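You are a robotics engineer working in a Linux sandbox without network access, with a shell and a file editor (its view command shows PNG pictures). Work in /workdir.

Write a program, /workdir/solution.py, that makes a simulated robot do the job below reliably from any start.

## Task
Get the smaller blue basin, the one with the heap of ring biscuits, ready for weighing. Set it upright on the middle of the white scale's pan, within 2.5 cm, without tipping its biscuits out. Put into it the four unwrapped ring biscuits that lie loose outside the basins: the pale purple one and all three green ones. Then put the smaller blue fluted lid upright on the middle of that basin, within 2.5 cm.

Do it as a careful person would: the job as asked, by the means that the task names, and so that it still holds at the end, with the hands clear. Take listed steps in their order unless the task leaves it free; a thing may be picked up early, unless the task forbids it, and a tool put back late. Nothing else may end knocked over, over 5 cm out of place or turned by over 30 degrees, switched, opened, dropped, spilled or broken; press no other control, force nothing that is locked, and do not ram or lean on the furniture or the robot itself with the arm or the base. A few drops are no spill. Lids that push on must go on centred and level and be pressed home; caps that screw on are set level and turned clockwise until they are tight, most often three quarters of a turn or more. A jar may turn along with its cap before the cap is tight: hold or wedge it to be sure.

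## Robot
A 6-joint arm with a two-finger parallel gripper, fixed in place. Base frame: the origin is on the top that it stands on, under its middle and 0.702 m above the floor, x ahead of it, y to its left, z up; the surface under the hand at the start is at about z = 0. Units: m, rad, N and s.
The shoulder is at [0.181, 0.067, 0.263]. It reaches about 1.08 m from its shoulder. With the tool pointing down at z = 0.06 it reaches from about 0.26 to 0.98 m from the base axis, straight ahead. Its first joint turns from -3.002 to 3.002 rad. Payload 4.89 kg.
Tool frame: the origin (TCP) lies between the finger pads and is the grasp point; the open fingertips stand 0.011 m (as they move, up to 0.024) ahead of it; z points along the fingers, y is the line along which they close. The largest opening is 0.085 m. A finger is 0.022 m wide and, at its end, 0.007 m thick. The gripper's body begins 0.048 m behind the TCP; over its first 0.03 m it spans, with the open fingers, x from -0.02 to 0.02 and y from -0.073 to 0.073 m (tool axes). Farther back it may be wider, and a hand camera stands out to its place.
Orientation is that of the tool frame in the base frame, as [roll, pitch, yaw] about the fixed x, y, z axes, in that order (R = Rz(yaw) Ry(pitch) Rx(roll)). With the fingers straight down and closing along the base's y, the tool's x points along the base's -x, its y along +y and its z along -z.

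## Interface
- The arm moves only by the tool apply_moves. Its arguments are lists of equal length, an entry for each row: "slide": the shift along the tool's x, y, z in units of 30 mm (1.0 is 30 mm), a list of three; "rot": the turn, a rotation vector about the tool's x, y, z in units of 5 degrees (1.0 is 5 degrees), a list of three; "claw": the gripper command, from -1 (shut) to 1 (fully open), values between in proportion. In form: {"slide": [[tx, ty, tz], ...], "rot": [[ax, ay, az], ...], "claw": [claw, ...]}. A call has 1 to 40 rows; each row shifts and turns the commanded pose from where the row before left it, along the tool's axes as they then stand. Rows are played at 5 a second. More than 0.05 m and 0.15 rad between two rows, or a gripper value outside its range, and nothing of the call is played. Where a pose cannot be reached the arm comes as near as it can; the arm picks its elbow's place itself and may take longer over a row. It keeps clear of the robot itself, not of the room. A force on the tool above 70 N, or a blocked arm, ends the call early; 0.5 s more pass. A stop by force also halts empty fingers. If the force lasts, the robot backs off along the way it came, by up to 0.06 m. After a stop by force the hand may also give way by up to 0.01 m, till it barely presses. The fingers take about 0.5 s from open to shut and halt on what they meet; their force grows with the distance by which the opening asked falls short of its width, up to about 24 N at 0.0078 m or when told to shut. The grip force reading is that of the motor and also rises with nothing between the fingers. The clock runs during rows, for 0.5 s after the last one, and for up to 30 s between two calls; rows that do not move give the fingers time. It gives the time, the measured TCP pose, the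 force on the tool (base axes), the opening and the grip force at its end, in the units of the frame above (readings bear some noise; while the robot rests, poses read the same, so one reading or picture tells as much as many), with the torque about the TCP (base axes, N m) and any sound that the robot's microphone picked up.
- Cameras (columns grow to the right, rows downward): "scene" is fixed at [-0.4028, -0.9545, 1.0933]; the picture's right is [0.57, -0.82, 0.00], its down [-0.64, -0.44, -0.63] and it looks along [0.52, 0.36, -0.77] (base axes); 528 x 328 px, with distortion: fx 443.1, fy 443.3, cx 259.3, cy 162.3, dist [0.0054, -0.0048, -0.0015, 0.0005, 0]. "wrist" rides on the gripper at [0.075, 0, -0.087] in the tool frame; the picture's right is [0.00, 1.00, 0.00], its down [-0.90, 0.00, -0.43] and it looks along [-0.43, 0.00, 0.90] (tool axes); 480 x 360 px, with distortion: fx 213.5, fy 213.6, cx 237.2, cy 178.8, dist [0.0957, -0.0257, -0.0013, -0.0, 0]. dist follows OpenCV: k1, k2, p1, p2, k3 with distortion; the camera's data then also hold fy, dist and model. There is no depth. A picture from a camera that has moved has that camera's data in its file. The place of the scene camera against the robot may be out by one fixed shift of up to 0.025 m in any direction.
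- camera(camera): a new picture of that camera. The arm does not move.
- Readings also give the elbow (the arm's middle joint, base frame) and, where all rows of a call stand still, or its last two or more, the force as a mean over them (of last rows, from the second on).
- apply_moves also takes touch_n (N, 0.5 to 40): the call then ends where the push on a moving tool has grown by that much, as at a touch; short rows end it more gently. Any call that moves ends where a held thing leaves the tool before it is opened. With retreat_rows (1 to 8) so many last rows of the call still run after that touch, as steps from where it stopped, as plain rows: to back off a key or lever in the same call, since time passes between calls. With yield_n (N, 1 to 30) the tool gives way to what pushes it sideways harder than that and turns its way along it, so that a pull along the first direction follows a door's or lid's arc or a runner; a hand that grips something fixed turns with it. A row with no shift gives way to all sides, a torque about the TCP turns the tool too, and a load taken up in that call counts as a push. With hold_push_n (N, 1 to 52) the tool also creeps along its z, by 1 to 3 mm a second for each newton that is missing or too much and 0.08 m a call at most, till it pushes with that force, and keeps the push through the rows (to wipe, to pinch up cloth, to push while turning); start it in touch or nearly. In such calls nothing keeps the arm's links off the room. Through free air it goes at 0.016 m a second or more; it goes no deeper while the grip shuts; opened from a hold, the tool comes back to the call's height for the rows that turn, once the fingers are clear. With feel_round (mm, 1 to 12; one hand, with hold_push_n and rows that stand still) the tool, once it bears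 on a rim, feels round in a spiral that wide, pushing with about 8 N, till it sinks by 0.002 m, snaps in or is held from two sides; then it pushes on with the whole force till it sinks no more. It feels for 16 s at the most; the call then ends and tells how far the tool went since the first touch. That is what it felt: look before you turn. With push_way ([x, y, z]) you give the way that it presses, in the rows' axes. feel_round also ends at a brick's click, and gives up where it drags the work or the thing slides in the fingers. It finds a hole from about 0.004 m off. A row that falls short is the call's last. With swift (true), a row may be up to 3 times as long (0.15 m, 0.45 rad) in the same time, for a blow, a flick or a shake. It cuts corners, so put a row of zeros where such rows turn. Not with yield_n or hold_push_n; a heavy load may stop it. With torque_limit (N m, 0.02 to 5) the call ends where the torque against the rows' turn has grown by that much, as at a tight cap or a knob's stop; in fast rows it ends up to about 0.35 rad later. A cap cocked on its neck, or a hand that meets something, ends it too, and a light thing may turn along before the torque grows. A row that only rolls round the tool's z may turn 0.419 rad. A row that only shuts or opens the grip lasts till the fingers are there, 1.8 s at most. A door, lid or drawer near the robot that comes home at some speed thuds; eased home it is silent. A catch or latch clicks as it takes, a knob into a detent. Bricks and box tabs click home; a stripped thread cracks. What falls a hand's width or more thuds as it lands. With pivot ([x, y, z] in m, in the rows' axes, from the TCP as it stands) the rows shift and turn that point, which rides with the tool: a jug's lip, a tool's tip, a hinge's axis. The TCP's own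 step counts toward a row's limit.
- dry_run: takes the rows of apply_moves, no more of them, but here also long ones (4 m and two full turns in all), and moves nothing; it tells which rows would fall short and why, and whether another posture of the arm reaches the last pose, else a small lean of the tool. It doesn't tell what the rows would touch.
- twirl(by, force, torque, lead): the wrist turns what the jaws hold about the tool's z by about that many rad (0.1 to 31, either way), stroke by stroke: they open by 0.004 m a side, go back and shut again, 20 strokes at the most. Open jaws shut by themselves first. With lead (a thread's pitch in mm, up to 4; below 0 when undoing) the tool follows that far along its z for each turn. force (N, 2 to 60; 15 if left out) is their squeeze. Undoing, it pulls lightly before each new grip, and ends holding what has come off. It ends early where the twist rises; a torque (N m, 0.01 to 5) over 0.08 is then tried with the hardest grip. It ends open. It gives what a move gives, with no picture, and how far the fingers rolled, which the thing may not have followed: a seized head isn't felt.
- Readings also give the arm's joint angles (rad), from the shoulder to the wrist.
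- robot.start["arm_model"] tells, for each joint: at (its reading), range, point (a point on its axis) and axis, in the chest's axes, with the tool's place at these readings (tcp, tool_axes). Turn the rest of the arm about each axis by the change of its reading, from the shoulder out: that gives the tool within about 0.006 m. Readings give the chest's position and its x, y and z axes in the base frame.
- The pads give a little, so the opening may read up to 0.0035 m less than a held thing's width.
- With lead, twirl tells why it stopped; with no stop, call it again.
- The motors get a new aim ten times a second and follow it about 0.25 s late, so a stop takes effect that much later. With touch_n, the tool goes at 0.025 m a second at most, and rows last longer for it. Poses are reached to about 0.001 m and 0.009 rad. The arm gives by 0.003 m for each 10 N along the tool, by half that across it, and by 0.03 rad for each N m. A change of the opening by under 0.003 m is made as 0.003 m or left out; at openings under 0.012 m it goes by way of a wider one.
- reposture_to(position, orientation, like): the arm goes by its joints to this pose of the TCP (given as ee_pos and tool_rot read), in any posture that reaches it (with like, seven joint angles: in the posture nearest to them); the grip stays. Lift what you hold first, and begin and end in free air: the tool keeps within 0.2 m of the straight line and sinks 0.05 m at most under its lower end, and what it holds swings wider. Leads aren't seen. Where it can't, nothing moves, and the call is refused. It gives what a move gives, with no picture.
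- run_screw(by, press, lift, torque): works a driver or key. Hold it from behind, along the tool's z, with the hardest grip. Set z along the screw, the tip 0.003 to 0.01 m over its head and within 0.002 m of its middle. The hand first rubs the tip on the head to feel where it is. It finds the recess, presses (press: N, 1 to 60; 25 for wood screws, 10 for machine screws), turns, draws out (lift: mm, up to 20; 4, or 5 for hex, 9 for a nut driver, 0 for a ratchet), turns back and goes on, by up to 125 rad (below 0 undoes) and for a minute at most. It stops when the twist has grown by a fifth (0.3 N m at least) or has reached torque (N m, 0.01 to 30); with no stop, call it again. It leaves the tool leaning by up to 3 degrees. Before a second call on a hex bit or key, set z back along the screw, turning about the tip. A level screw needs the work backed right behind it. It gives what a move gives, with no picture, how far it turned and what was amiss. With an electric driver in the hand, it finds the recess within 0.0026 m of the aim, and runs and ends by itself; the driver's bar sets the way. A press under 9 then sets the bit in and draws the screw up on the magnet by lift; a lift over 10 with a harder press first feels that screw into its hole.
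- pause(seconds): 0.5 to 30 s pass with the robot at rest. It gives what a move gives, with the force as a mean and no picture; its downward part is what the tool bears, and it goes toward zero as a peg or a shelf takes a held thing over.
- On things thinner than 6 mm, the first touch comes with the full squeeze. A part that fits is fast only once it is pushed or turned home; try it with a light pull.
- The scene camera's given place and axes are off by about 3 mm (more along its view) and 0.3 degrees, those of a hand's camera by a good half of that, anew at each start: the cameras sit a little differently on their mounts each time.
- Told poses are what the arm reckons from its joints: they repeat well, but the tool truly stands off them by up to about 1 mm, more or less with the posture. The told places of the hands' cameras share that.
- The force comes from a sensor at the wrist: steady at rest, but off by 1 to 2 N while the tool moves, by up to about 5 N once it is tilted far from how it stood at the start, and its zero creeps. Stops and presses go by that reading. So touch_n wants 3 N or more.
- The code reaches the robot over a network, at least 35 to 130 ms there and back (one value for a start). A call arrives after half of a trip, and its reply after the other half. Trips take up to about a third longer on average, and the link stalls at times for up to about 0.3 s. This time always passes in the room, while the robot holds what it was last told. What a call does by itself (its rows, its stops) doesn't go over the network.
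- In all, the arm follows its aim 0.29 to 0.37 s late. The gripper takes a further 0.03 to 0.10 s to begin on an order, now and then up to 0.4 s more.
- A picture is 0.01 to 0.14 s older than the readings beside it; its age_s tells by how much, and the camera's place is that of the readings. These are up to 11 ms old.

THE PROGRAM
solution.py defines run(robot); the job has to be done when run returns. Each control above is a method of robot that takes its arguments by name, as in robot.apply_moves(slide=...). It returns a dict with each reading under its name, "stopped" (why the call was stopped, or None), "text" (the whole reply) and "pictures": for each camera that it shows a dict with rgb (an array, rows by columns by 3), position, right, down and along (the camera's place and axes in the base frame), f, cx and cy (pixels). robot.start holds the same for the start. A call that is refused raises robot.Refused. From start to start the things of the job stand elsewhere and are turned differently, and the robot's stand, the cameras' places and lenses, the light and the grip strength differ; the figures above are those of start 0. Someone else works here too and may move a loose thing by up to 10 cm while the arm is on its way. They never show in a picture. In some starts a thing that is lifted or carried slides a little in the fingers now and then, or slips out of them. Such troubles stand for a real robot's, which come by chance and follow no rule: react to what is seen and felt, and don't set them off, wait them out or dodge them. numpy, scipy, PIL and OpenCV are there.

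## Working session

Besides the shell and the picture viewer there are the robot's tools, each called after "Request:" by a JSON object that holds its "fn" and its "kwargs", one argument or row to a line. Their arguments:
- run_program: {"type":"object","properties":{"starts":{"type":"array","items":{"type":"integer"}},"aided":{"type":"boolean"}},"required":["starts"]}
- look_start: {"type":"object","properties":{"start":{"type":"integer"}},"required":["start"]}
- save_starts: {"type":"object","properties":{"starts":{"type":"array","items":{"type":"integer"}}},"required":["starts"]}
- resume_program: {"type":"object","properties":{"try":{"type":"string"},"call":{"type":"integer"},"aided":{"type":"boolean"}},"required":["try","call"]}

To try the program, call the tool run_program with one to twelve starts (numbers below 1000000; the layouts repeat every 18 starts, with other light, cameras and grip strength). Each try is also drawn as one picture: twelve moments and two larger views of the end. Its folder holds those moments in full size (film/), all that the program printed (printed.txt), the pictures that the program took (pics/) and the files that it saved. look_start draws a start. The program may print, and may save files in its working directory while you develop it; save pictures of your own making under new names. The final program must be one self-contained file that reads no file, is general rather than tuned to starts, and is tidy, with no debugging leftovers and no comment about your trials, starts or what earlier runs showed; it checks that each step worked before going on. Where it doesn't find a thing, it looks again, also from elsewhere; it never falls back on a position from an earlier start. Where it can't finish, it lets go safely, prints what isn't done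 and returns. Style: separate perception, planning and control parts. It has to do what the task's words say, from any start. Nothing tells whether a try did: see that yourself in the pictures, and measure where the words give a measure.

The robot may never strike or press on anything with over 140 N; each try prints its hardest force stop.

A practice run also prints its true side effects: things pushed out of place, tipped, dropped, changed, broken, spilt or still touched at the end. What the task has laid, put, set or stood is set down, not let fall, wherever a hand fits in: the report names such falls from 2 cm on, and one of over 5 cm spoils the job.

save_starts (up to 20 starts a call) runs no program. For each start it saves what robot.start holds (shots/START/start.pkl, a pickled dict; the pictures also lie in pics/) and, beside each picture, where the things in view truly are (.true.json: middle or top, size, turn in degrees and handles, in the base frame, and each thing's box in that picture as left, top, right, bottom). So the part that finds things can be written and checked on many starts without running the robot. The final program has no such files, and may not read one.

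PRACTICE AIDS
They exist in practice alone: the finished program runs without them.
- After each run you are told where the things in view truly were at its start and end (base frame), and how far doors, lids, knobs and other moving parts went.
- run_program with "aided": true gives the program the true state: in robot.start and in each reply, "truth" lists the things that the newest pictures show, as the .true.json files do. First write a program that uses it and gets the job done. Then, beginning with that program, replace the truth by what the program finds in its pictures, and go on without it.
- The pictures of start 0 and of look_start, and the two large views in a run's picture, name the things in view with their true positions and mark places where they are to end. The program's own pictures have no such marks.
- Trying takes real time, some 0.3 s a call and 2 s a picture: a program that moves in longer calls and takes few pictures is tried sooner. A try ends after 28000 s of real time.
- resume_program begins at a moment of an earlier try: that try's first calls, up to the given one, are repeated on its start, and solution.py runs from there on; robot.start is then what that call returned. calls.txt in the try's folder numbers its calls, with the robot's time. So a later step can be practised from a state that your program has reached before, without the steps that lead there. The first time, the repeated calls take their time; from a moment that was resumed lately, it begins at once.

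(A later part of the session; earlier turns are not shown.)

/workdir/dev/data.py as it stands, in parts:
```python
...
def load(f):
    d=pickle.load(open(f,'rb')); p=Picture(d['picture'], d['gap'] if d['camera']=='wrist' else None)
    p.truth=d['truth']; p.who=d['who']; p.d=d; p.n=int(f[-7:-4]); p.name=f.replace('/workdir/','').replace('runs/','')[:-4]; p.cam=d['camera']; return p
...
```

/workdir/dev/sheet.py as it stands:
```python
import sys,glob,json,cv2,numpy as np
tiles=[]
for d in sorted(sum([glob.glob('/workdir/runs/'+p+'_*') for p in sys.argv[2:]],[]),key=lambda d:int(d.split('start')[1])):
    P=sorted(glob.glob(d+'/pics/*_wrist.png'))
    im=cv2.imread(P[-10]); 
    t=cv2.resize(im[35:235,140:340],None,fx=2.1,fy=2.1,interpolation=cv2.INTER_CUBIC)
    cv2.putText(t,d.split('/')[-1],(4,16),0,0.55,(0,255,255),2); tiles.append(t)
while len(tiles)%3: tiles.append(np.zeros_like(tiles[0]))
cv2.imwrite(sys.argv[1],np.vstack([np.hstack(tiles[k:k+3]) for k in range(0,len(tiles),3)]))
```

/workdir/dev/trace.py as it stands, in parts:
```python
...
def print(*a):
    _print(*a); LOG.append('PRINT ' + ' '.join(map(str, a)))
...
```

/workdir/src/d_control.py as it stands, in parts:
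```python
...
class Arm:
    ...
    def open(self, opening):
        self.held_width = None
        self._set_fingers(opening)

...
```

View /workdir/view/sheet043.png

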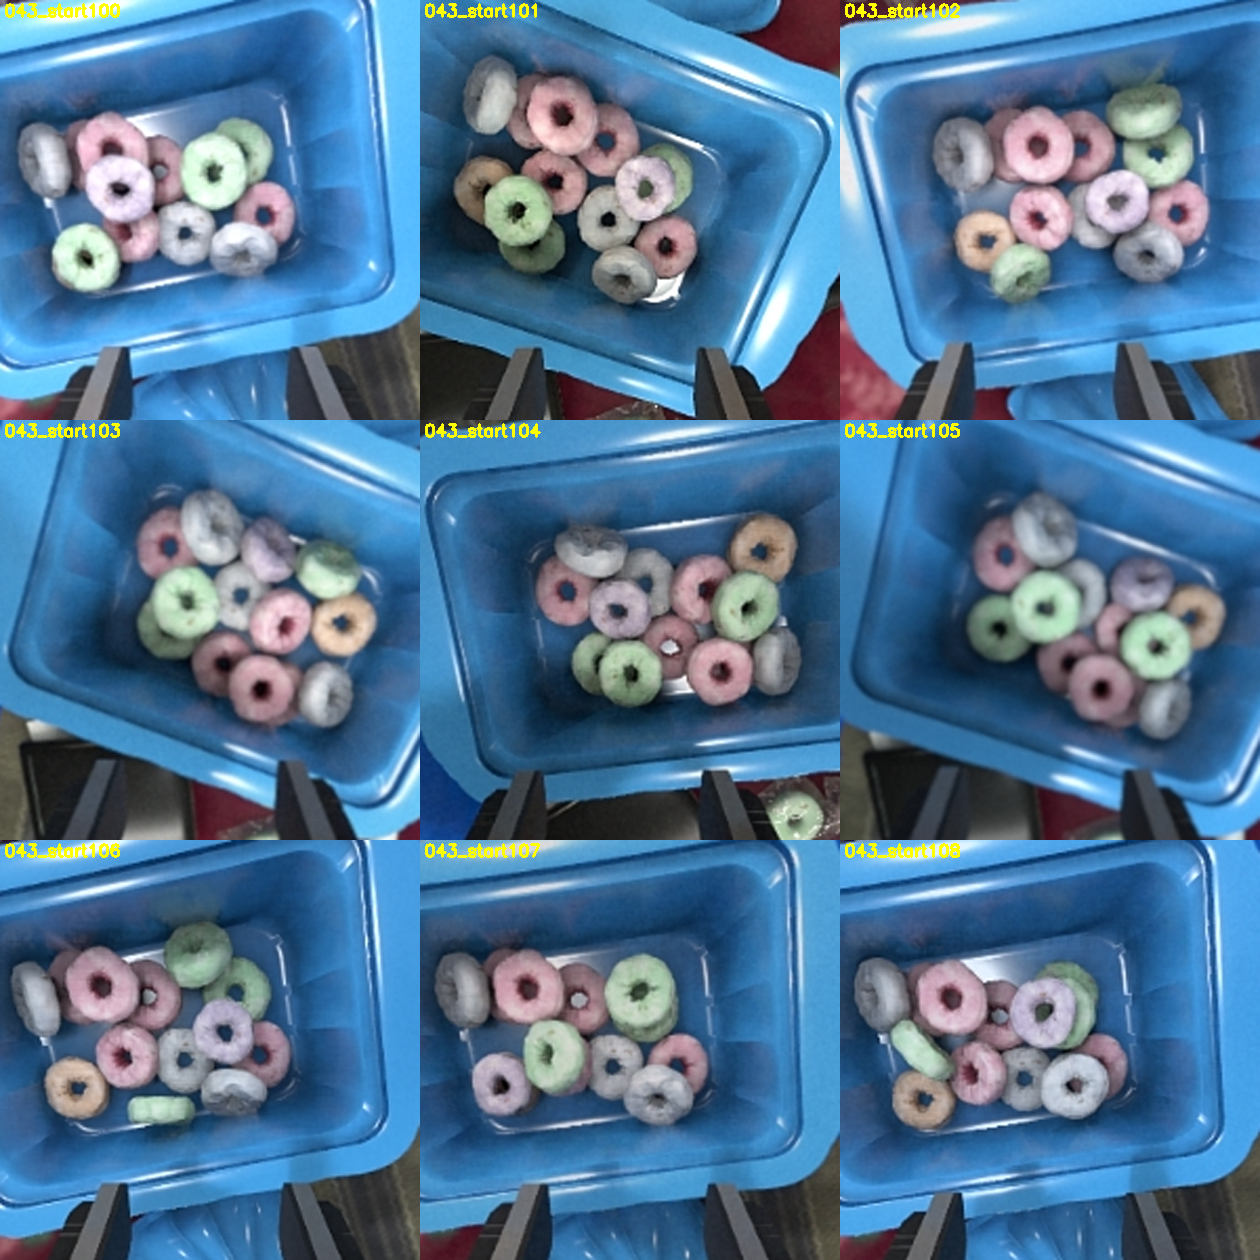

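Request:
{"fn": "run_program", "kwargs": {
  "starts": [72019,139988,222213,360022,459995,563640,727279,846008,990027]
}}

```text
start 72019: the program ran to its end; ended at 321 s after 215 calls; force stops 0; side effects: none; picture: runs/044_start72019/film.png
truly, at the start (base frame, m): small serving basin middle [0.343, -0.442, 0.034], turned 135.0 degrees; scale pan top [0.124, -0.836, 0.043], turned 16.0 degrees; ring biscuit middle [0.414, -0.537, 0.007], turned -92.0 degrees; ring biscuit middle [0.571, -0.539, 0.008], turned -64.0 degrees; ring biscuit middle [0.219, -0.559, 0.014], turned 93.0 degrees; ring biscuit middle [0.524, -0.469, 0.008], turned 112.0 degrees; small fluted lid middle [0.3, -0.766, 0.028], turned 132.0 degrees; ring biscuit middle [0.385, -0.439, 0.025], turned 81.0 degrees; ring biscuit middle [0.313, -0.439, 0.026], turned -145.0 degrees; ring biscuit middle [0.393, -0.424, 0.011], turned 129.0 degrees; ring biscuit middle [0.341, -0.465, 0.03], turned 149.0 degrees; ring biscuit middle [0.333, -0.433, 0.011], turned -74.0 degrees; ring biscuit middle [0.359, -0.45, 0.017], turned -118.0 degrees; ring biscuit middle [0.3, -0.448, 0.011], turned 32.0 degrees; ring biscuit middle [0.281, -0.462, 0.019], turned -38.0 degrees; ring biscuit middle [0.325, -0.488, 0.011], turned -28.0 degrees
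truly, at the end (base frame, m): small serving basin middle [0.124, -0.836, 0.077], turned -164.0 degrees; small fluted lid middle [0.125, -0.837, 0.125], turned -164.0 degrees; digital scale middle [0.129, -0.851, 0.024], turned 16.0 degrees; wallet flap middle [-0.027, -0.843, 0.026], turned to -0.0 degrees (shut 0.0, open 175.0); scale tare key middle [0.199, -0.909, 0.033], slid to -0.0 (shut 0.0, open 0.002); leather wallet middle [-0.03, -0.846, 0.013], turned 132.0 degrees; ring biscuit packet middle [-0.002, -0.96, 0.015], turned 144.0 degrees; ring biscuit packet middle [0.01, -1.001, 0.026], turned -171.0 degrees; ring biscuit packet middle [-0.051, -0.962, 0.023], turned -172.0 degrees; ring biscuit packet middle [-0.073, -0.927, 0.023], turned 173.0 degrees; ring biscuit packet middle [-0.068, -1.036, 0.045], turned -128.0 degrees; ring biscuit packet middle [-0.064, -1.026, 0.029], turned 169.0 degrees; four-ring packet middle [-0.111, -0.976, 0.03], turned 156.0 degrees; rubber scrap middle [0.129, -0.673, 0.008], turned 135.0 degrees; four-ring packet middle [-0.081, -1.006, 0.014], turned 166.0 degrees; four-ring packet middle [-0.129, -0.944, 0.014], turned 133.0 degrees
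truly, parts that move: scale tare key slides from 0 (shut) to 2 (open) mm: -0 at the start, -0 to -0 on the way, -0 at the end; scale power key slides from 0 (shut) to 2 (open) mm: -0 at the start, -0 to -0 on the way, -0 at the end; wallet flap turns from 0 (shut) to 175 (open) degrees: -0 at the start, -0 to -0 on the way, -0 at the end
The job is done.

start 139988: the program ran to its end; ended at 319 s after 218 calls; force stops 0; side effects: none; picture: runs/044_start139988/film.png
truly, at the start (base frame, m): small serving basin middle [0.414, -0.442, 0.034], turned 135.0 degrees; scale pan top [0.195, -0.836, 0.043], turned 16.0 degrees; ring biscuit middle [0.494, -0.571, 0.007], turned -124.0 degrees; ring biscuit middle [0.622, -0.491, 0.008], turned -71.0 degrees; ring biscuit middle [0.239, -0.506, 0.014], turned 114.0 degrees; ring biscuit middle [0.6, -0.421, 0.008], turned -55.0 degrees; small fluted lid middle [0.371, -0.766, 0.028], turned 132.0 degrees; ring biscuit middle [0.464, -0.424, 0.011], turned 129.0 degrees; ring biscuit middle [0.455, -0.439, 0.025], turned 81.0 degrees
truly, at the end (base frame, m): small serving basin middle [0.196, -0.839, 0.077], turned -164.0 degrees; small fluted lid middle [0.197, -0.839, 0.125], turned -164.0 degrees; digital scale middle [0.198, -0.851, 0.024], turned 16.0 degrees; scale power key middle [0.17, -0.938, 0.033], slid to -0.0 (shut 0.0, open 0.002); rubber scrap middle [0.2, -0.673, 0.008], turned 135.0 degrees; wallet flap middle [0.044, -0.843, 0.026], turned to -0.0 degrees (shut 0.0, open 175.0); paper receipt middle [0.042, -0.812, 0.019], its own corners [[0.083, -0.794, 0.019], [0.052, -0.769, 0.019], [0.001, -0.83, 0.019], [0.031, -0.856, 0.019]], 100% lying open; leather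 wallet middle [0.04, -0.846, 0.013], turned 132.0 degrees; ring biscuit packet middle [0.069, -0.96, 0.015], turned 144.0 degrees; ring biscuit packet middle [0.081, -1.001, 0.026], turned -171.0 degrees; four-ring packet middle [0.445, -0.654, 0.012], turned 131.0 degrees; ring biscuit packet middle [0.019, -0.962, 0.023], turned -172.0 degrees; phone neck holder middle [0.211, -1.109, 0.015], turned 135.0 degrees; full carrier bag middle [0.555, -0.684, 0.029], turned 122.0 degrees; crumpled film bag middle [0.131, -0.46, 0.008], its own corners [[0.121, -0.392, 0.008], [0.067, -0.436, 0.009], [0.137, -0.522, 0.007], [0.191, -0.478, 0.007]], 100% lying open
truly, parts that move: wallet flap turns from 0 (shut) to 175 (open) degrees: -0 at the start, -0 to -0 on the way, -0 at the end; scale tare key slides from 0 (shut) to 2 (open) mm: -0 at the start, -0 to -0 on the way, -0 at the end; scale power key slides from 0 (shut) to 2 (open) mm: -0 at the start, -0 to -0 on the way, -0 at the end
The job is done.

start 222213: the program ran to its end; ended at 366 s after 232 calls; force stops 0; side effects: none; picture: runs/044_start222213/film.png
truly, at the start (base frame, m): small serving basin middle [0.414, -0.442, 0.034], turned 135.0 degrees; scale pan top [0.195, -0.836, 0.043], turned 16.0 degrees; ring biscuit middle [0.484, -0.571, 0.007], turned 66.0 degrees; ring biscuit middle [0.767, -0.583, 0.008], turned -179.0 degrees; ring biscuit middle [0.081, -0.601, 0.014], turned -31.0 degrees; ring biscuit middle [0.541, -0.493, 0.008], turned -161.0 degrees; small fluted lid middle [0.371, -0.766, 0.028], turned 132.0 degrees; crumpled film bag middle [0.131, -0.46, 0.008], its own corners [[0.121, -0.392, 0.008], [0.067, -0.436, 0.009], [0.137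, -0.522, 0.007], [0.191, -0.478, 0.007]], 100% lying open; ring biscuit middle [0.352, -0.462, 0.019], turned -38.0 degrees; ring biscuit middle [0.384, -0.439, 0.026], turned -145.0 degrees; ring biscuit middle [0.37, -0.448, 0.011], turned 32.0 degrees; ring biscuit middle [0.412, -0.465, 0.03], turned 149.0 degrees; ring biscuit middle [0.404, -0.433, 0.011], turned -74.0 degrees; ring biscuit middle [0.396, -0.488, 0.011], turned -28.0 degrees; ring biscuit middle [0.43, -0.45, 0.017], turned -118.0 degrees; ring biscuit middle [0.455, -0.439, 0.025], turned 81.0 degrees
truly, at the end (base frame, m): small serving basin middle [0.195, -0.837, 0.077], turned -164.0 degrees; small fluted lid middle [0.195, -0.837, 0.125], turned -164.0 degrees; scale tare key middle [0.27, -0.909, 0.033], slid to -0.0 (shut 0.0, open 0.002); digital scale middle [0.199, -0.851, 0.024], turned 16.0 degrees; wallet flap middle [0.044, -0.843, 0.026], turned to -0.0 degrees (shut 0.0, open 175.0); rubber scrap middle [0.2, -0.673, 0.008], turned 135.0 degrees; paper receipt middle [0.042, -0.812, 0.019], its own corners [[0.083, -0.794, 0.019], [0.052, -0.769, 0.019], [0.001, -0.83, 0.019], [0.031, -0.856, 0.019]], 100% lying open; leather wallet middle [0.04, -0.846, 0.013], turned 132.0 degrees; ring biscuit packet middle [0.069, -0.96, 0.015], turned 144.0 degrees; ring biscuit packet middle [0.081, -1.001, 0.026], turned -171.0 degrees; phone neck holder middle [0.211, -1.109, 0.015], turned 135.0 degrees; ring biscuit packet middle [0.019, -0.962, 0.023], turned -172.0 degrees; four-ring packet middle [0.445, -0.653, 0.012], turned 130.0 degrees; ring biscuit packet middle [0.003, -1.036, 0.045], turned -128.0 degrees; ring biscuit packet middle [0.007, -1.026, 0.029], turned 169.0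 degrees; four-ring packet middle [-0.01, -1.006, 0.014], turned 166.0 degrees
truly, parts that move: wallet flap turns from 0 (shut) to 175 (open) degrees: -0 at the start, -0 to -0 on the way, -0 at the end; scale tare key slides from 0 (shut) to 2 (open) mm: -0 at the start, -0 to -0 on the way, -0 at the end
The job is done.

start 360022: the program ran to its end; ended at 378 s after 248 calls; force stops 0; side effects: none; picture: runs/044_start360022/film.png
truly, at the start (base frame, m): small serving basin middle [0.414, -0.442, 0.034], turned 135.0 degrees; scale pan top [0.195, -0.836, 0.043], turned 16.0 degrees; ring biscuit middle [0.545, -0.523, 0.007], turned -137.0 degrees; ring biscuit middle [0.738, -0.643, 0.008], turned 172.0 degrees; ring biscuit middle [0.236, -0.602, 0.014], turned -126.0 degrees; ring biscuit middle [0.566, -0.335, 0.008], turned -118.0 degrees; small fluted lid middle [0.371, -0.766, 0.028], turned 132.0 degrees; crumpled film bag middle [0.131, -0.46, 0.008], its own corners [[0.121, -0.392, 0.008], [0.067, -0.436, 0.009], [0.137, -0.522, 0.007], [0.191, -0.478, 0.007]], 100% lying open; ring biscuit middle [0.352, -0.462, 0.019], turned -38.0 degrees; ring biscuit middle [0.384, -0.439, 0.026], turned -145.0 degrees; rubber scrap middle [0.2, -0.673, 0.008], turned 135.0 degrees; ring biscuit middle [0.37, -0.448, 0.011], turned 32.0 degrees; ring biscuit middle [0.412, -0.465, 0.03], turned 149.0 degrees; ring biscuit middle [0.396, -0.488, 0.011], turned -28.0 degrees; ring biscuit middle [0.404, -0.433, 0.011], turned -74.0 degrees; large fluted lid middle [-0.201, -0.635, 0.27], turned 126.0 degrees
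truly, at the end (base frame, m): small serving basin middle [0.19, -0.839, 0.077], turned -164.0 degrees; small fluted lid middle [0.189, -0.84, 0.125], turned -164.0 degrees; scale tare key middle [0.269, -0.909, 0.033], slid to -0.0 (shut 0.0, open 0.002); digital scale middle [0.198, -0.851, 0.024], turned 16.0 degrees; wallet flap middle [0.044, -0.843, 0.026], turned to -0.0 degrees (shut 0.0, open 175.0); paper receipt middle [0.042, -0.812, 0.019], its own corners [[0.083, -0.794, 0.019], [0.052, -0.769, 0.019], [0.001, -0.83, 0.019], [0.031, -0.856, 0.019]], 100% lying open; leather wallet middle [0.04, -0.846, 0.013], turned 132.0 degrees; ring biscuit packet middle [0.069, -0.96, 0.015], turned 144.0 degrees; ring biscuit packet middle [0.081, -1.001, 0.026], turned -171.0 degrees; phone neck holder middle [0.211, -1.109, 0.015], turned 135.0 degrees; ring biscuit packet middle [0.019, -0.962, 0.023], turned -172.0 degrees; ring biscuit packet middle [-0.003, -0.927, 0.023], turned 173.0 degrees; four-ring packet middle [0.444, -0.648, 0.011], turned 139.0 degrees; four-ring packet middle [-0.041, -0.976, 0.03], turned 156.0 degrees; full carrier bag middle [0.55, -0.688, 0.029], turned 123.0 degrees; four-ring packet middle [-0.059, -0.944, 0.014], turned 133.0 degrees
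truly, parts that move: scale tare key slides from 0 (shut) to 2 (open) mm: -0 at the start, -0 to -0 on the way, -0 at the end; wallet flap turns from 0 (shut) to 175 (open) degrees: -0 at the start, -0 to -0 on the way, -0 at the end
Looking again, as what was held slipped out of the fingers.
The job is done.

start 459995: the program ran to its end; ended at 344 s after 219 calls; force stops 0; side effects: none; picture: runs/044_start459995/film.png
truly, at the start (base frame, m): small serving basin middle [0.414, -0.442, 0.034], turned 135.0 degrees; scale pan top [0.195, -0.836, 0.043], turned 16.0 degrees; ring biscuit middle [0.543, -0.485, 0.007], turned 63.0 degrees; ring biscuit middle [0.702, -0.53, 0.008], turned 157.0 degrees; ring biscuit middle [0.112, -0.561, 0.014], turned -85.0 degrees; ring biscuit middle [0.598, -0.425, 0.008], turned -36.0 degrees; small fluted lid middle [0.371, -0.766, 0.028], turned 132.0 degrees; ring biscuit middle [0.384, -0.439, 0.026], turned -145.0 degrees; ring biscuit middle [0.412, -0.465, 0.03], turned 149.0 degrees; ring biscuit middle [0.352, -0.462, 0.019], turned -38.0 degrees; ring biscuit middle [0.37, -0.448, 0.011], turned 32.0 degrees; ring biscuit middle [0.455, -0.439, 0.025], turned 81.0 degrees; ring biscuit middle [0.404, -0.433, 0.011], turned -74.0 degrees; ring biscuit middle [0.43, -0.45, 0.017], turned -118.0 degrees; ring biscuit middle [0.396, -0.488, 0.011], turned -28.0 degrees; ring biscuit middle [0.464, -0.424, 0.011], turned 129.0 degrees
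truly, at the end (base frame, m): small serving basin middle [0.197, -0.838, 0.077], turned -164.0 degrees; small fluted lid middle [0.198, -0.838, 0.125], turned -164.0 degrees; scale tare key middle [0.27, -0.909, 0.033], slid to -0.0 (shut 0.0, open 0.002); digital scale middle [0.199, -0.851, 0.024], turned 16.0 degrees; rubber scrap middle [0.2, -0.673, 0.008], turned 135.0 degrees; wallet flap middle [0.044, -0.843, 0.026], turned to -0.0 degrees (shut 0.0, open 175.0); paper receipt middle [0.042, -0.812, 0.019], its own corners [[0.083, -0.794, 0.019], [0.052, -0.769, 0.019], [0.001, -0.83, 0.019], [0.031, -0.856, 0.019]], 100% lying open; leather wallet middle [0.04, -0.846, 0.013], turned 132.0 degrees; ring biscuit packet middle [0.069, -0.96, 0.015], turned 144.0 degrees; ring biscuit packet middle [0.081, -1.001, 0.026], turned -171.0 degrees; phone neck holder middle [0.211, -1.109, 0.015], turned 135.0 degrees; ring biscuit packet middle [0.019, -0.962, 0.023], turned -172.0 degrees; ring biscuit packet middle [-0.003, -0.927, 0.023], turned 173.0 degrees; four-ring packet middle [0.444, -0.654, 0.012], turned 131.0 degrees; ring biscuit packet middle [0.003, -1.036, 0.045], turned -128.0 degrees; ring biscuit packet middle [0.007, -1.026, 0.029], turned 169.0 degrees
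truly, parts that move: wallet flap turns from 0 (shut) to 175 (open) degrees: -0 at the start, -0 to -0 on the way, -0 at the end; scale power key slides from 0 (shut) to 2 (open) mm: -0 at the start, -0 to -0 on the way, -0 at the end; scale tare key slides from 0 (shut) to 2 (open) mm: -0 at the start, -0 to -0 on the way, -0 at the end
The job is done.

start 563640: the program ran to its end; ended at 374 s after 257 calls; force stops 0; side effects: none; picture: runs/044_start563640/film.png
truly, at the start (base frame, m): small serving basin middle [0.555, -0.019, 0.034], turned -180.0 degrees; scale pan top [0.679, -0.453, 0.043], turned 61.0 degrees; ring biscuit middle [0.675, 0.022, 0.007], turned -156.0 degrees; ring biscuit middle [0.797, 0.095, 0.008], turned -68.0 degrees; ring biscuit middle [0.344, -0.302, 0.014], turned -123.0 degrees; ring biscuit middle [0.602, 0.161, 0.008], turned -43.0 degrees; small fluted lid middle [0.753, -0.28, 0.028], turned 177.0 degrees; large fluted lid middle [0.257, -0.591, 0.27], turned 171.0 degrees; spare self-seal bag middle [0.116, -0.555, 0.25], its own corners [[0.133, -0.489, 0.249], [0.066, -0.509, 0.249], [0.097, -0.615, 0.25], [0.164, -0.595, 0.251]], 100% lying open; top self-seal bag middle [0.113, -0.553, 0.252], its own corners [[0.133, -0.488, 0.251], [0.065, -0.505, 0.251], [0.091, -0.612, 0.252], [0.159, -0.596, 0.252]], 100% lying open; crumpled film bag middle [0.368, -0.233, 0.008], its own corners [[0.313, -0.192, 0.008], [0.306, -0.261, 0.009], [0.416, -0.273, 0.007], [0.423, -0.203, 0.007]], 100% lying open; cloth-covered box middle [0.105, -0.621, 0.126], turned 180.0 degrees; rubber scrap middle [0.567, -0.334, 0.008], turned 180.0 degrees; paper receipt middle [0.554, -0.545, 0.019],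 its own corners [[0.57, -0.503, 0.019], [0.531, -0.507, 0.019], [0.538, -0.586, 0.019], [0.577, -0.583, 0.019]], 100% lying open; wallet flap middle [0.577, -0.565, 0.026], turned to -0.0 degrees (shut 0.0, open 175.0)
truly, at the end (base frame, m): small serving basin middle [0.678, -0.457, 0.077], turned -119.0 degrees; small fluted lid middle [0.677, -0.456, 0.125], turned -118.0 degrees; scale tare key middle [0.784, -0.452, 0.033], slid to -0.0 (shut 0.0, open 0.002); digital scale middle [0.692, -0.461, 0.024], turned 61.0 degrees; wallet flap middle [0.577, -0.565, 0.026], turned to -0.0 degrees (shut 0.0, open 175.0); rubber scrap middle [0.567, -0.334, 0.008], turned 180.0 degrees; paper receipt middle [0.554, -0.545, 0.019], its own corners [[0.57, -0.503, 0.019], [0.531, -0.507, 0.019], [0.538, -0.586, 0.019], [0.577, -0.583, 0.019]], 100% lying open; leather wallet middle [0.577, -0.569, 0.013], turned 177.0 degrees; ring biscuit packet middle [0.678, -0.63, 0.015], turned -171.0 degrees; ring biscuit packet middle [0.715, -0.651, 0.026], turned -126.0 degrees; phone neck holder middle [0.883, -0.635, 0.015], turned -180.0 degrees; ring biscuit packet middle [0.644, -0.667, 0.023], turned -127.0 degrees; ring biscuit packet middle [0.604, -0.658, 0.023], turned -142.0 degrees; ring biscuit packet middle [0.685, -0.731, 0.045], turned -83.0 degrees; four-ring packet middle [0.727, -0.15, 0.012], turned 176.0 degrees; ring biscuit packet middle [0.68, -0.721, 0.029], turned -146.0 degrees
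truly, parts that move: wallet flap turns from 0 (shut) to 175 (open) degrees: -0 at the start, -0 to -0 on the way, -0 at the end; scale tare key slides from 0 (shut) to 2 (open) mm: -0 at the start, -0 to -0 on the way, -0 at the end; scale power key slides from 0 (shut) to 2 (open) mm: -0 at the start, -0 to -0 on the way, -0 at the end
Looking again, as what was held slipped out of the fingers.
What slipped by the basin lies nowhere outside it, so it is taken to have fallen in.
The job is done.

start 727279: the program ran to its end; ended at 335 s after 238 calls; force stops 0; side effects: none; picture: runs/044_start727279/film.png
truly, at the start (base frame, m): small serving basin middle [0.355, -0.019, 0.034], turned -180.0 degrees; scale pan top [0.479, -0.453, 0.043], turned 61.0 degrees; ring biscuit middle [0.5, -0.03, 0.007], turned 180.0 degrees; ring biscuit middle [0.534, 0.061, 0.008], turned -91.0 degrees; ring biscuit middle [0.243, -0.568, 0.014], turned 71.0 degrees; ring biscuit middle [0.478, 0.162, 0.008], turned -86.0 degrees; small fluted lid middle [0.553, -0.28, 0.028], turned 177.0 degrees; large fluted lid middle [0.057, -0.591, 0.27], turned 171.0 degrees; rubber scrap middle [0.367, -0.334, 0.008], turned 180.0 degrees; paper receipt middle [0.354, -0.545, 0.019], its own corners [[0.37, -0.503, 0.019], [0.331, -0.507, 0.019], [0.338, -0.586, 0.019], [0.377, -0.583, 0.019]], 100% lying open; wallet flap middle [0.377, -0.565, 0.026], turned to -0.0 degrees (shut 0.0, open 175.0); digital scale middle [0.493, -0.461, 0.024], turned 61.0 degrees; leather wallet middle [0.377, -0.569, 0.013], turned 177.0 degrees; crumpled film bag middle [0.168, -0.233, 0.008], its own corners [[0.113, -0.192, 0.008], [0.106, -0.261, 0.009], [0.216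, -0.273, 0.007], [0.223, -0.203, 0.007]], 100% lying open; scale power key middle [0.533, -0.543, 0.033], slid to -0.0 (shut 0.0, open 0.002); scale tare key middle [0.584, -0.452, 0.033], slid to -0.0 (shut 0.0, open 0.002)
truly, at the end (base frame, m): small serving basin middle [0.477, -0.459, 0.077], turned -119.0 degrees; small fluted lid middle [0.478, -0.461, 0.125], turned 61.0 degrees; digital scale middle [0.492, -0.462, 0.024], turned 61.0 degrees; wallet flap middle [0.377, -0.565, 0.026], turned to -0.0 degrees (shut 0.0, open 175.0); paper receipt middle [0.354, -0.545, 0.019], its own corners [[0.37, -0.503, 0.019], [0.331, -0.507, 0.019], [0.338, -0.586, 0.019], [0.377, -0.583, 0.019]], 100% lying open; leather wallet middle [0.377, -0.569, 0.013], turned 177.0 degrees; scale tare key middle [0.583, -0.452, 0.033], slid to -0.0 (shut 0.0, open 0.002); ring biscuit packet middle [0.478, -0.63, 0.015], turned -171.0 degrees; ring biscuit packet middle [0.404, -0.658, 0.023], turned -142.0 degrees; ring biscuit packet middle [0.515, -0.651, 0.026], turned -126.0 degrees; ring biscuit packet middle [0.444, -0.667, 0.023], turned -127.0 degrees; four-ring packet middle [0.411, -0.719, 0.03], turned -159.0 degrees; rubber scrap middle [0.367, -0.334, 0.008], turned 180.0 degrees; four-ring packet middle [0.376, -0.709, 0.014], turned 178.0 degrees; four-ring packet middle [0.454, -0.719, 0.014], turned -149.0 degrees; four-ring packet middle [0.309, -0.712, 0.013], turned -179.0 degrees
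truly, parts that move: wallet flap turns from 0 (shut) to 175 (open) degrees: -0 at the start, -0 to -0 on the way, -0 at the end; scale power key slides from 0 (shut) to 2 (open) mm: -0 at the start, -0 to -0 on the way, -0 at the end; scale tare key slides from 0 (shut) to 2 (open) mm: -0 at the start, -0 to -0 on the way, -0 at the end
The job is done.

start 846008: the program ran to its end; ended at 318 s after 214 calls; force stops 0; side effects: none; picture: runs/044_start846008/film.png
truly, at the start (base frame, m): small serving basin middle [0.414, -0.442, 0.034], turned 135.0 degrees; scale pan top [0.195, -0.836, 0.043], turned 16.0 degrees; ring biscuit middle [0.455, -0.566, 0.007], turned 52.0 degrees; ring biscuit middle [0.644, -0.77, 0.008], turned -60.0 degrees; ring biscuit middle [0.165, -0.603, 0.014], turned -131.0 degrees; ring biscuit middle [0.549, -0.515, 0.008], turned -132.0 degrees; small fluted lid middle [0.371, -0.766, 0.028], turned 132.0 degrees; ring biscuit middle [0.455, -0.439, 0.025], turned 81.0 degrees; ring biscuit middle [0.464, -0.424, 0.011], turned 129.0 degrees; ring biscuit middle [0.384, -0.439, 0.026], turned -145.0 degrees; ring biscuit middle [0.43, -0.45, 0.017], turned -118.0 degrees; ring biscuit middle [0.412, -0.465, 0.03], turned 149.0 degrees; ring biscuit middle [0.404, -0.433, 0.011], turned -74.0 degrees; ring biscuit middle [0.37, -0.448, 0.011], turned 32.0 degrees; ring biscuit middle [0.352, -0.462, 0.019], turned -38.0 degrees; ring biscuit middle [0.396, -0.488, 0.011], turned -28.0 degrees
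truly, at the end (base frame, m): small serving basin middle [0.191, -0.84, 0.077], turned -164.0 degrees; small fluted lid middle [0.189, -0.84, 0.129], turned -164.0 degrees; digital scale middle [0.199, -0.851, 0.024], turned 16.0 degrees; scale tare key middle [0.27, -0.909, 0.033], slid to -0.0 (shut 0.0, open 0.002); rubber scrap middle [0.2, -0.673, 0.008], turned 135.0 degrees; wallet flap middle [0.044, -0.843, 0.026], turned to -0.0 degrees (shut 0.0, open 175.0); paper receipt middle [0.042, -0.812, 0.019], its own corners [[0.083, -0.794, 0.019], [0.052, -0.769, 0.019], [0.001, -0.83, 0.019], [0.031, -0.856, 0.019]], 100% lying open; ring biscuit packet middle [0.069, -0.96, 0.015], turned 144.0 degrees; ring biscuit packet middle [0.081, -1.001, 0.026], turned -171.0 degrees; ring biscuit packet middle [0.019, -0.962, 0.023], turned -172.0 degrees; four-ring packet middle [0.443, -0.656, 0.012], turned 131.0 degrees; ring biscuit packet middle [-0.003, -0.927, 0.023], turned 173.0 degrees; phone neck holder middle [0.211, -1.109, 0.015], turned 135.0 degrees; full carrier bag middle [0.552, -0.686, 0.029], turned 123.0 degrees; ring biscuit packet middle [0.007, -1.026, 0.029], turned 169.0 degrees; four-ring packet middle [-0.041, -0.976, 0.03], turned 156.0 degrees
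truly, parts that move: wallet flap turns from 0 (shut) to 175 (open) degrees: -0 at the start, -0 to -0 on the way, -0 at the end; scale tare key slides from 0 (shut) to 2 (open) mm: -0 at the start, -0 to -0 on the way, -0 at the end
The job is done.

start 990027: the program ran to its end; ended at 322 s after 212 calls; force stops 0; side effects: none; picture: runs/044_start990027/film.png
truly, at the start (base frame, m): small serving basin middle [0.379, -0.406, 0.034], turned 135.0 degrees; scale pan top [0.16, -0.8, 0.043], turned 16.0 degrees; ring biscuit middle [0.512, -0.29, 0.007], turned -2.0 degrees; ring biscuit middle [0.526, -0.455, 0.008], turned -49.0 degrees; ring biscuit middle [0.211, -0.535, 0.014], turned 8.0 degrees; ring biscuit middle [0.575, -0.407, 0.008], turned 113.0 degrees; small fluted lid middle [0.335, -0.73, 0.028], turned 132.0 degrees; ring biscuit middle [0.317, -0.427, 0.019], turned -38.0 degrees; ring biscuit middle [0.349, -0.404, 0.026], turned -145.0 degrees; crumpled film bag middle [0.096, -0.424, 0.008], its own corners [[0.086, -0.357, 0.008], [0.032, -0.401, 0.009], [0.101, -0.487, 0.007], [0.156, -0.443, 0.007]], 100% lying open; ring biscuit middle [0.335, -0.412, 0.011], turned 32.0 degrees; ring biscuit middle [0.376, -0.429, 0.03], turned 149.0 degrees; ring biscuit middle [0.369, -0.397, 0.011], turned -74.0 degrees; ring biscuit middle [0.361, -0.452, 0.011], turned -28.0 degrees; ring biscuit middle [0.394, -0.415, 0.017], turned -118.0 degrees; ring biscuit middle [0.42, -0.403, 0.025], turned 81.0 degrees
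truly, at the end (base frame, m): small serving basin middle [0.157, -0.804, 0.077], turned -164.0 degrees; small fluted lid middle [0.156, -0.803, 0.125], turned -163.0 degrees; scale tare key middle [0.235, -0.874, 0.033], slid to -0.0 (shut 0.0, open 0.002); digital scale middle [0.164, -0.815, 0.024], turned 16.0 degrees; wallet flap middle [0.009, -0.807, 0.026], turned to -0.0 degrees (shut 0.0, open 175.0); rubber scrap middle [0.165, -0.637, 0.008], turned 135.0 degrees; paper receipt middle [0.007, -0.777, 0.019], its own corners [[0.048, -0.759, 0.019], [0.017, -0.733, 0.019], [-0.035, -0.795, 0.019], [-0.004, -0.82, 0.019]], 100% lying open; leather wallet middle [0.005, -0.81, 0.013], turned 132.0 degrees; ring biscuit packet middle [0.034, -0.925, 0.015], turned 144.0 degrees; ring biscuit packet middle [0.045, -0.965, 0.026], turned -171.0 degrees; phone neck holder middle [0.175, -1.073, 0.015], turned 135.0 degrees; ring biscuit packet middle [-0.016, -0.927, 0.023], turned -172.0 degrees; ring biscuit packet middle [-0.038, -0.892, 0.023], turned 173.0 degrees; ring biscuit packet middle [-0.033, -1.001, 0.045], turned -128.0 degrees; four-ring packet middle [0.408, -0.62, 0.012], turned 131.0 degrees; ring biscuit packet middle [-0.029, -0.99, 0.029], turned 169.0 degrees
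truly, parts that move: scale tare key slides from 0 (shut) to 2 (open) mm: -0 at the start, -0 to -0 on the way, -0 at the end; scale power key slides from 0 (shut) to 2 (open) mm: -0 at the start, -0 to -0 on the way, -0 at the end; wallet flap turns from 0 (shut) to 175 (open) degrees: -0 at the start, -0 to -0 on the way, -0 at the end
The job is done.
```

```bash
cd /workdir && python3 dev/sheet.py view/sheet044.png 044
```

```text
(no output)
```

View /workdir/view/sheet044.png

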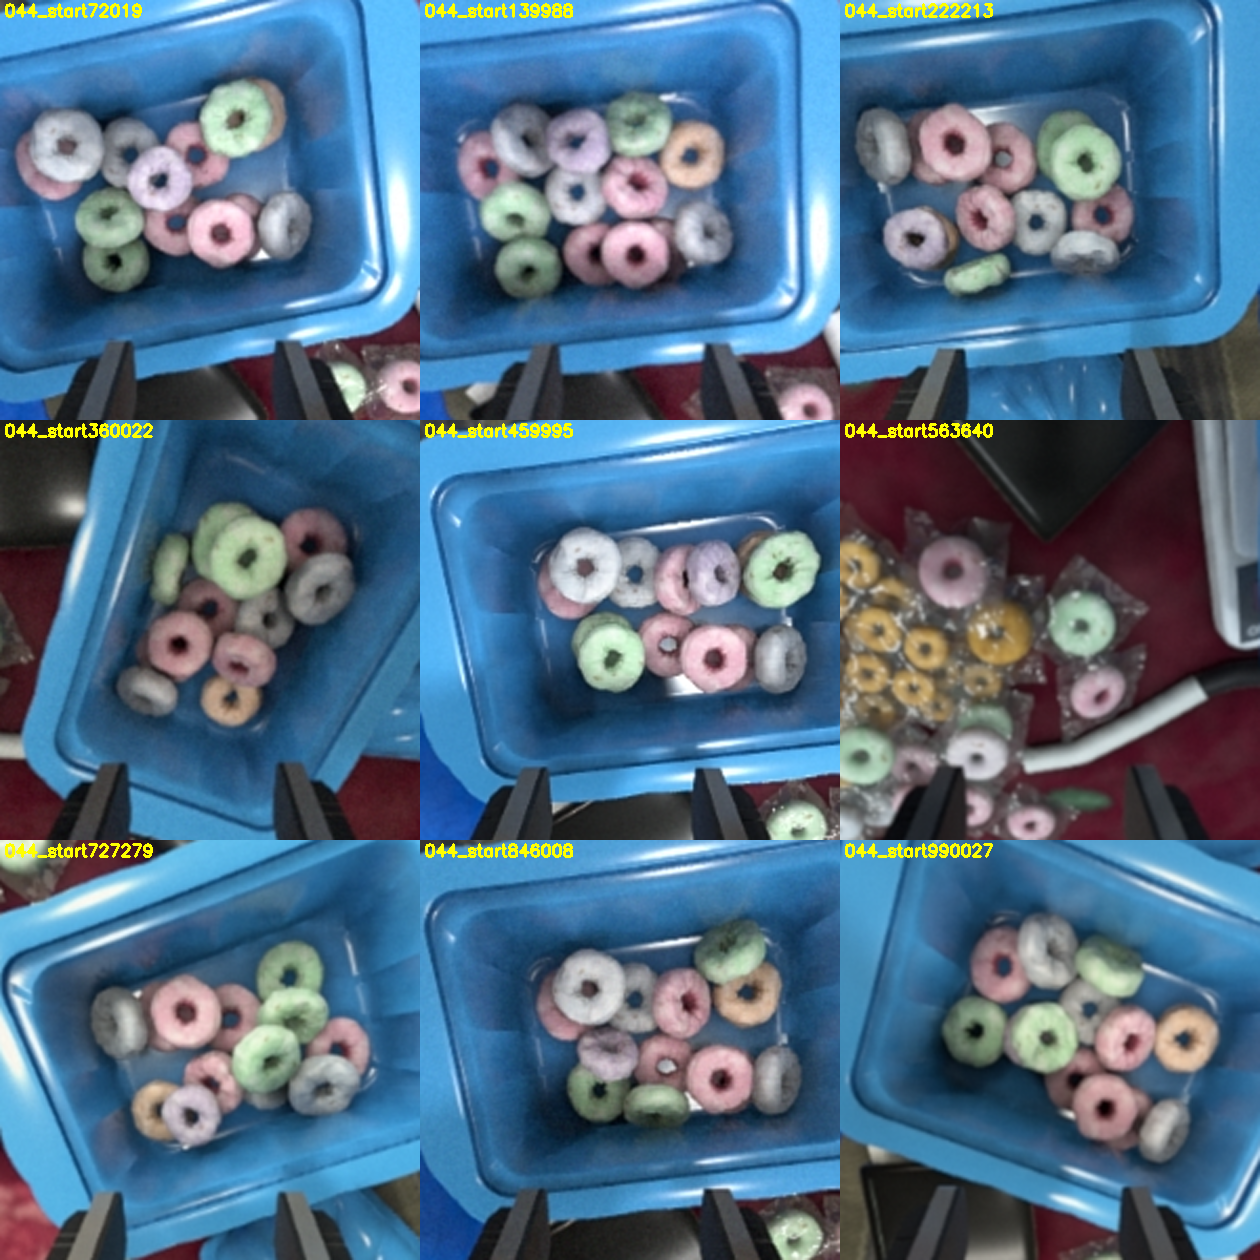

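View /workdir/runs/044_start846008/film.png

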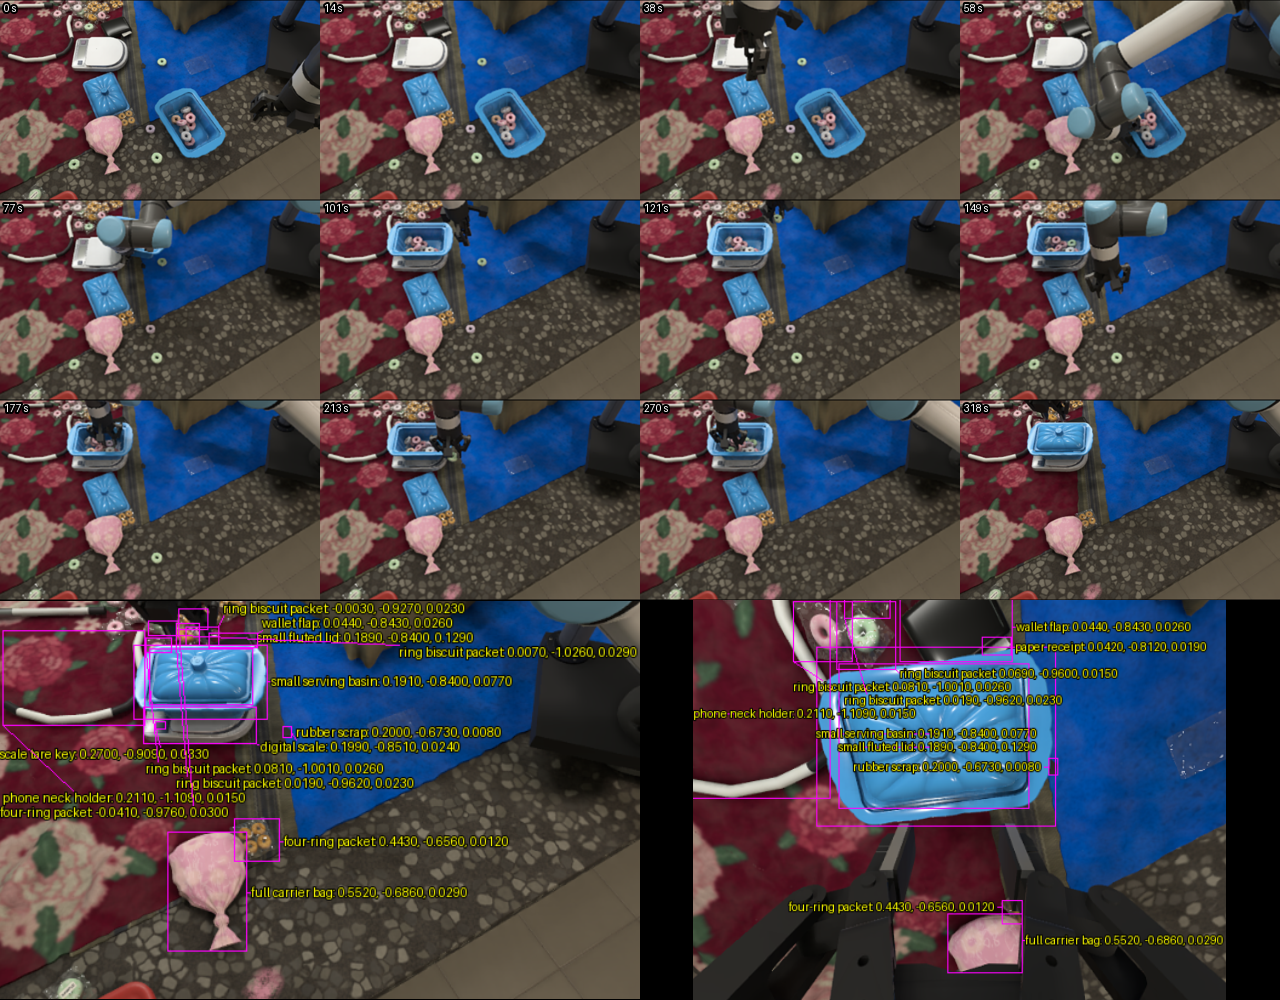

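```bash
cd /workdir && cat > dev/basins.py <<'E'
# every close look into the basin on the scale, of one run
import sys,glob,json,cv2,numpy as np
def looks(d,pan):
    out=[]
    for f in sorted(glob.glob(d+'/pics/*_wrist.json')):
        c=json.load(open(f)); p=np.array(c['position']); a=np.array(c['along'])
        t=np.array([*pan,0.06]); v=t-p; R=np.array([c['right'],c['down'],c['along']]); q=R@v
        u=q[:2]/q[2]*c['f']+(c['cx'],c['cy'])
        if 0.27<p[2]<0.36 and abs(u[0]-240)<45 and 100<u[1]<165:
            im=cv2.imread(f[:-5]+'.png'); x,y=int(u[0]),int(u[1])
            tile=cv2.resize(im[y-55:y+55,x-64:x+64],None,fx=2.5,fy=2.5,interpolation=cv2.INTER_CUBIC)
            cv2.putText(tile,d[-6:]+' '+f.split('/')[-1][:3],(4,16),0,0.55,(0,255,255),2); out.append(tile)
    return out
rows=[]
for d,x,y in zip(*[iter(sys.argv[2:])]*3):
    L=looks('/workdir/runs/'+d,(float(x),float(y)))[1::2]; print(d,len(L))
    L=L[1:5]; L+=[np.zeros_like(L[0])]*(4-len(L)); rows.append(np.hstack(L))
cv2.imwrite(sys.argv[1],np.vstack(rows))
E
python3 dev/basins.py view/b044.png 044_start360022 0.195 -0.836 044_start563640 0.679 -0.453 044_start990027 0.16 -0.8
```

```text
044_start360022 7
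044_start563640 6
044_start990027 6
```

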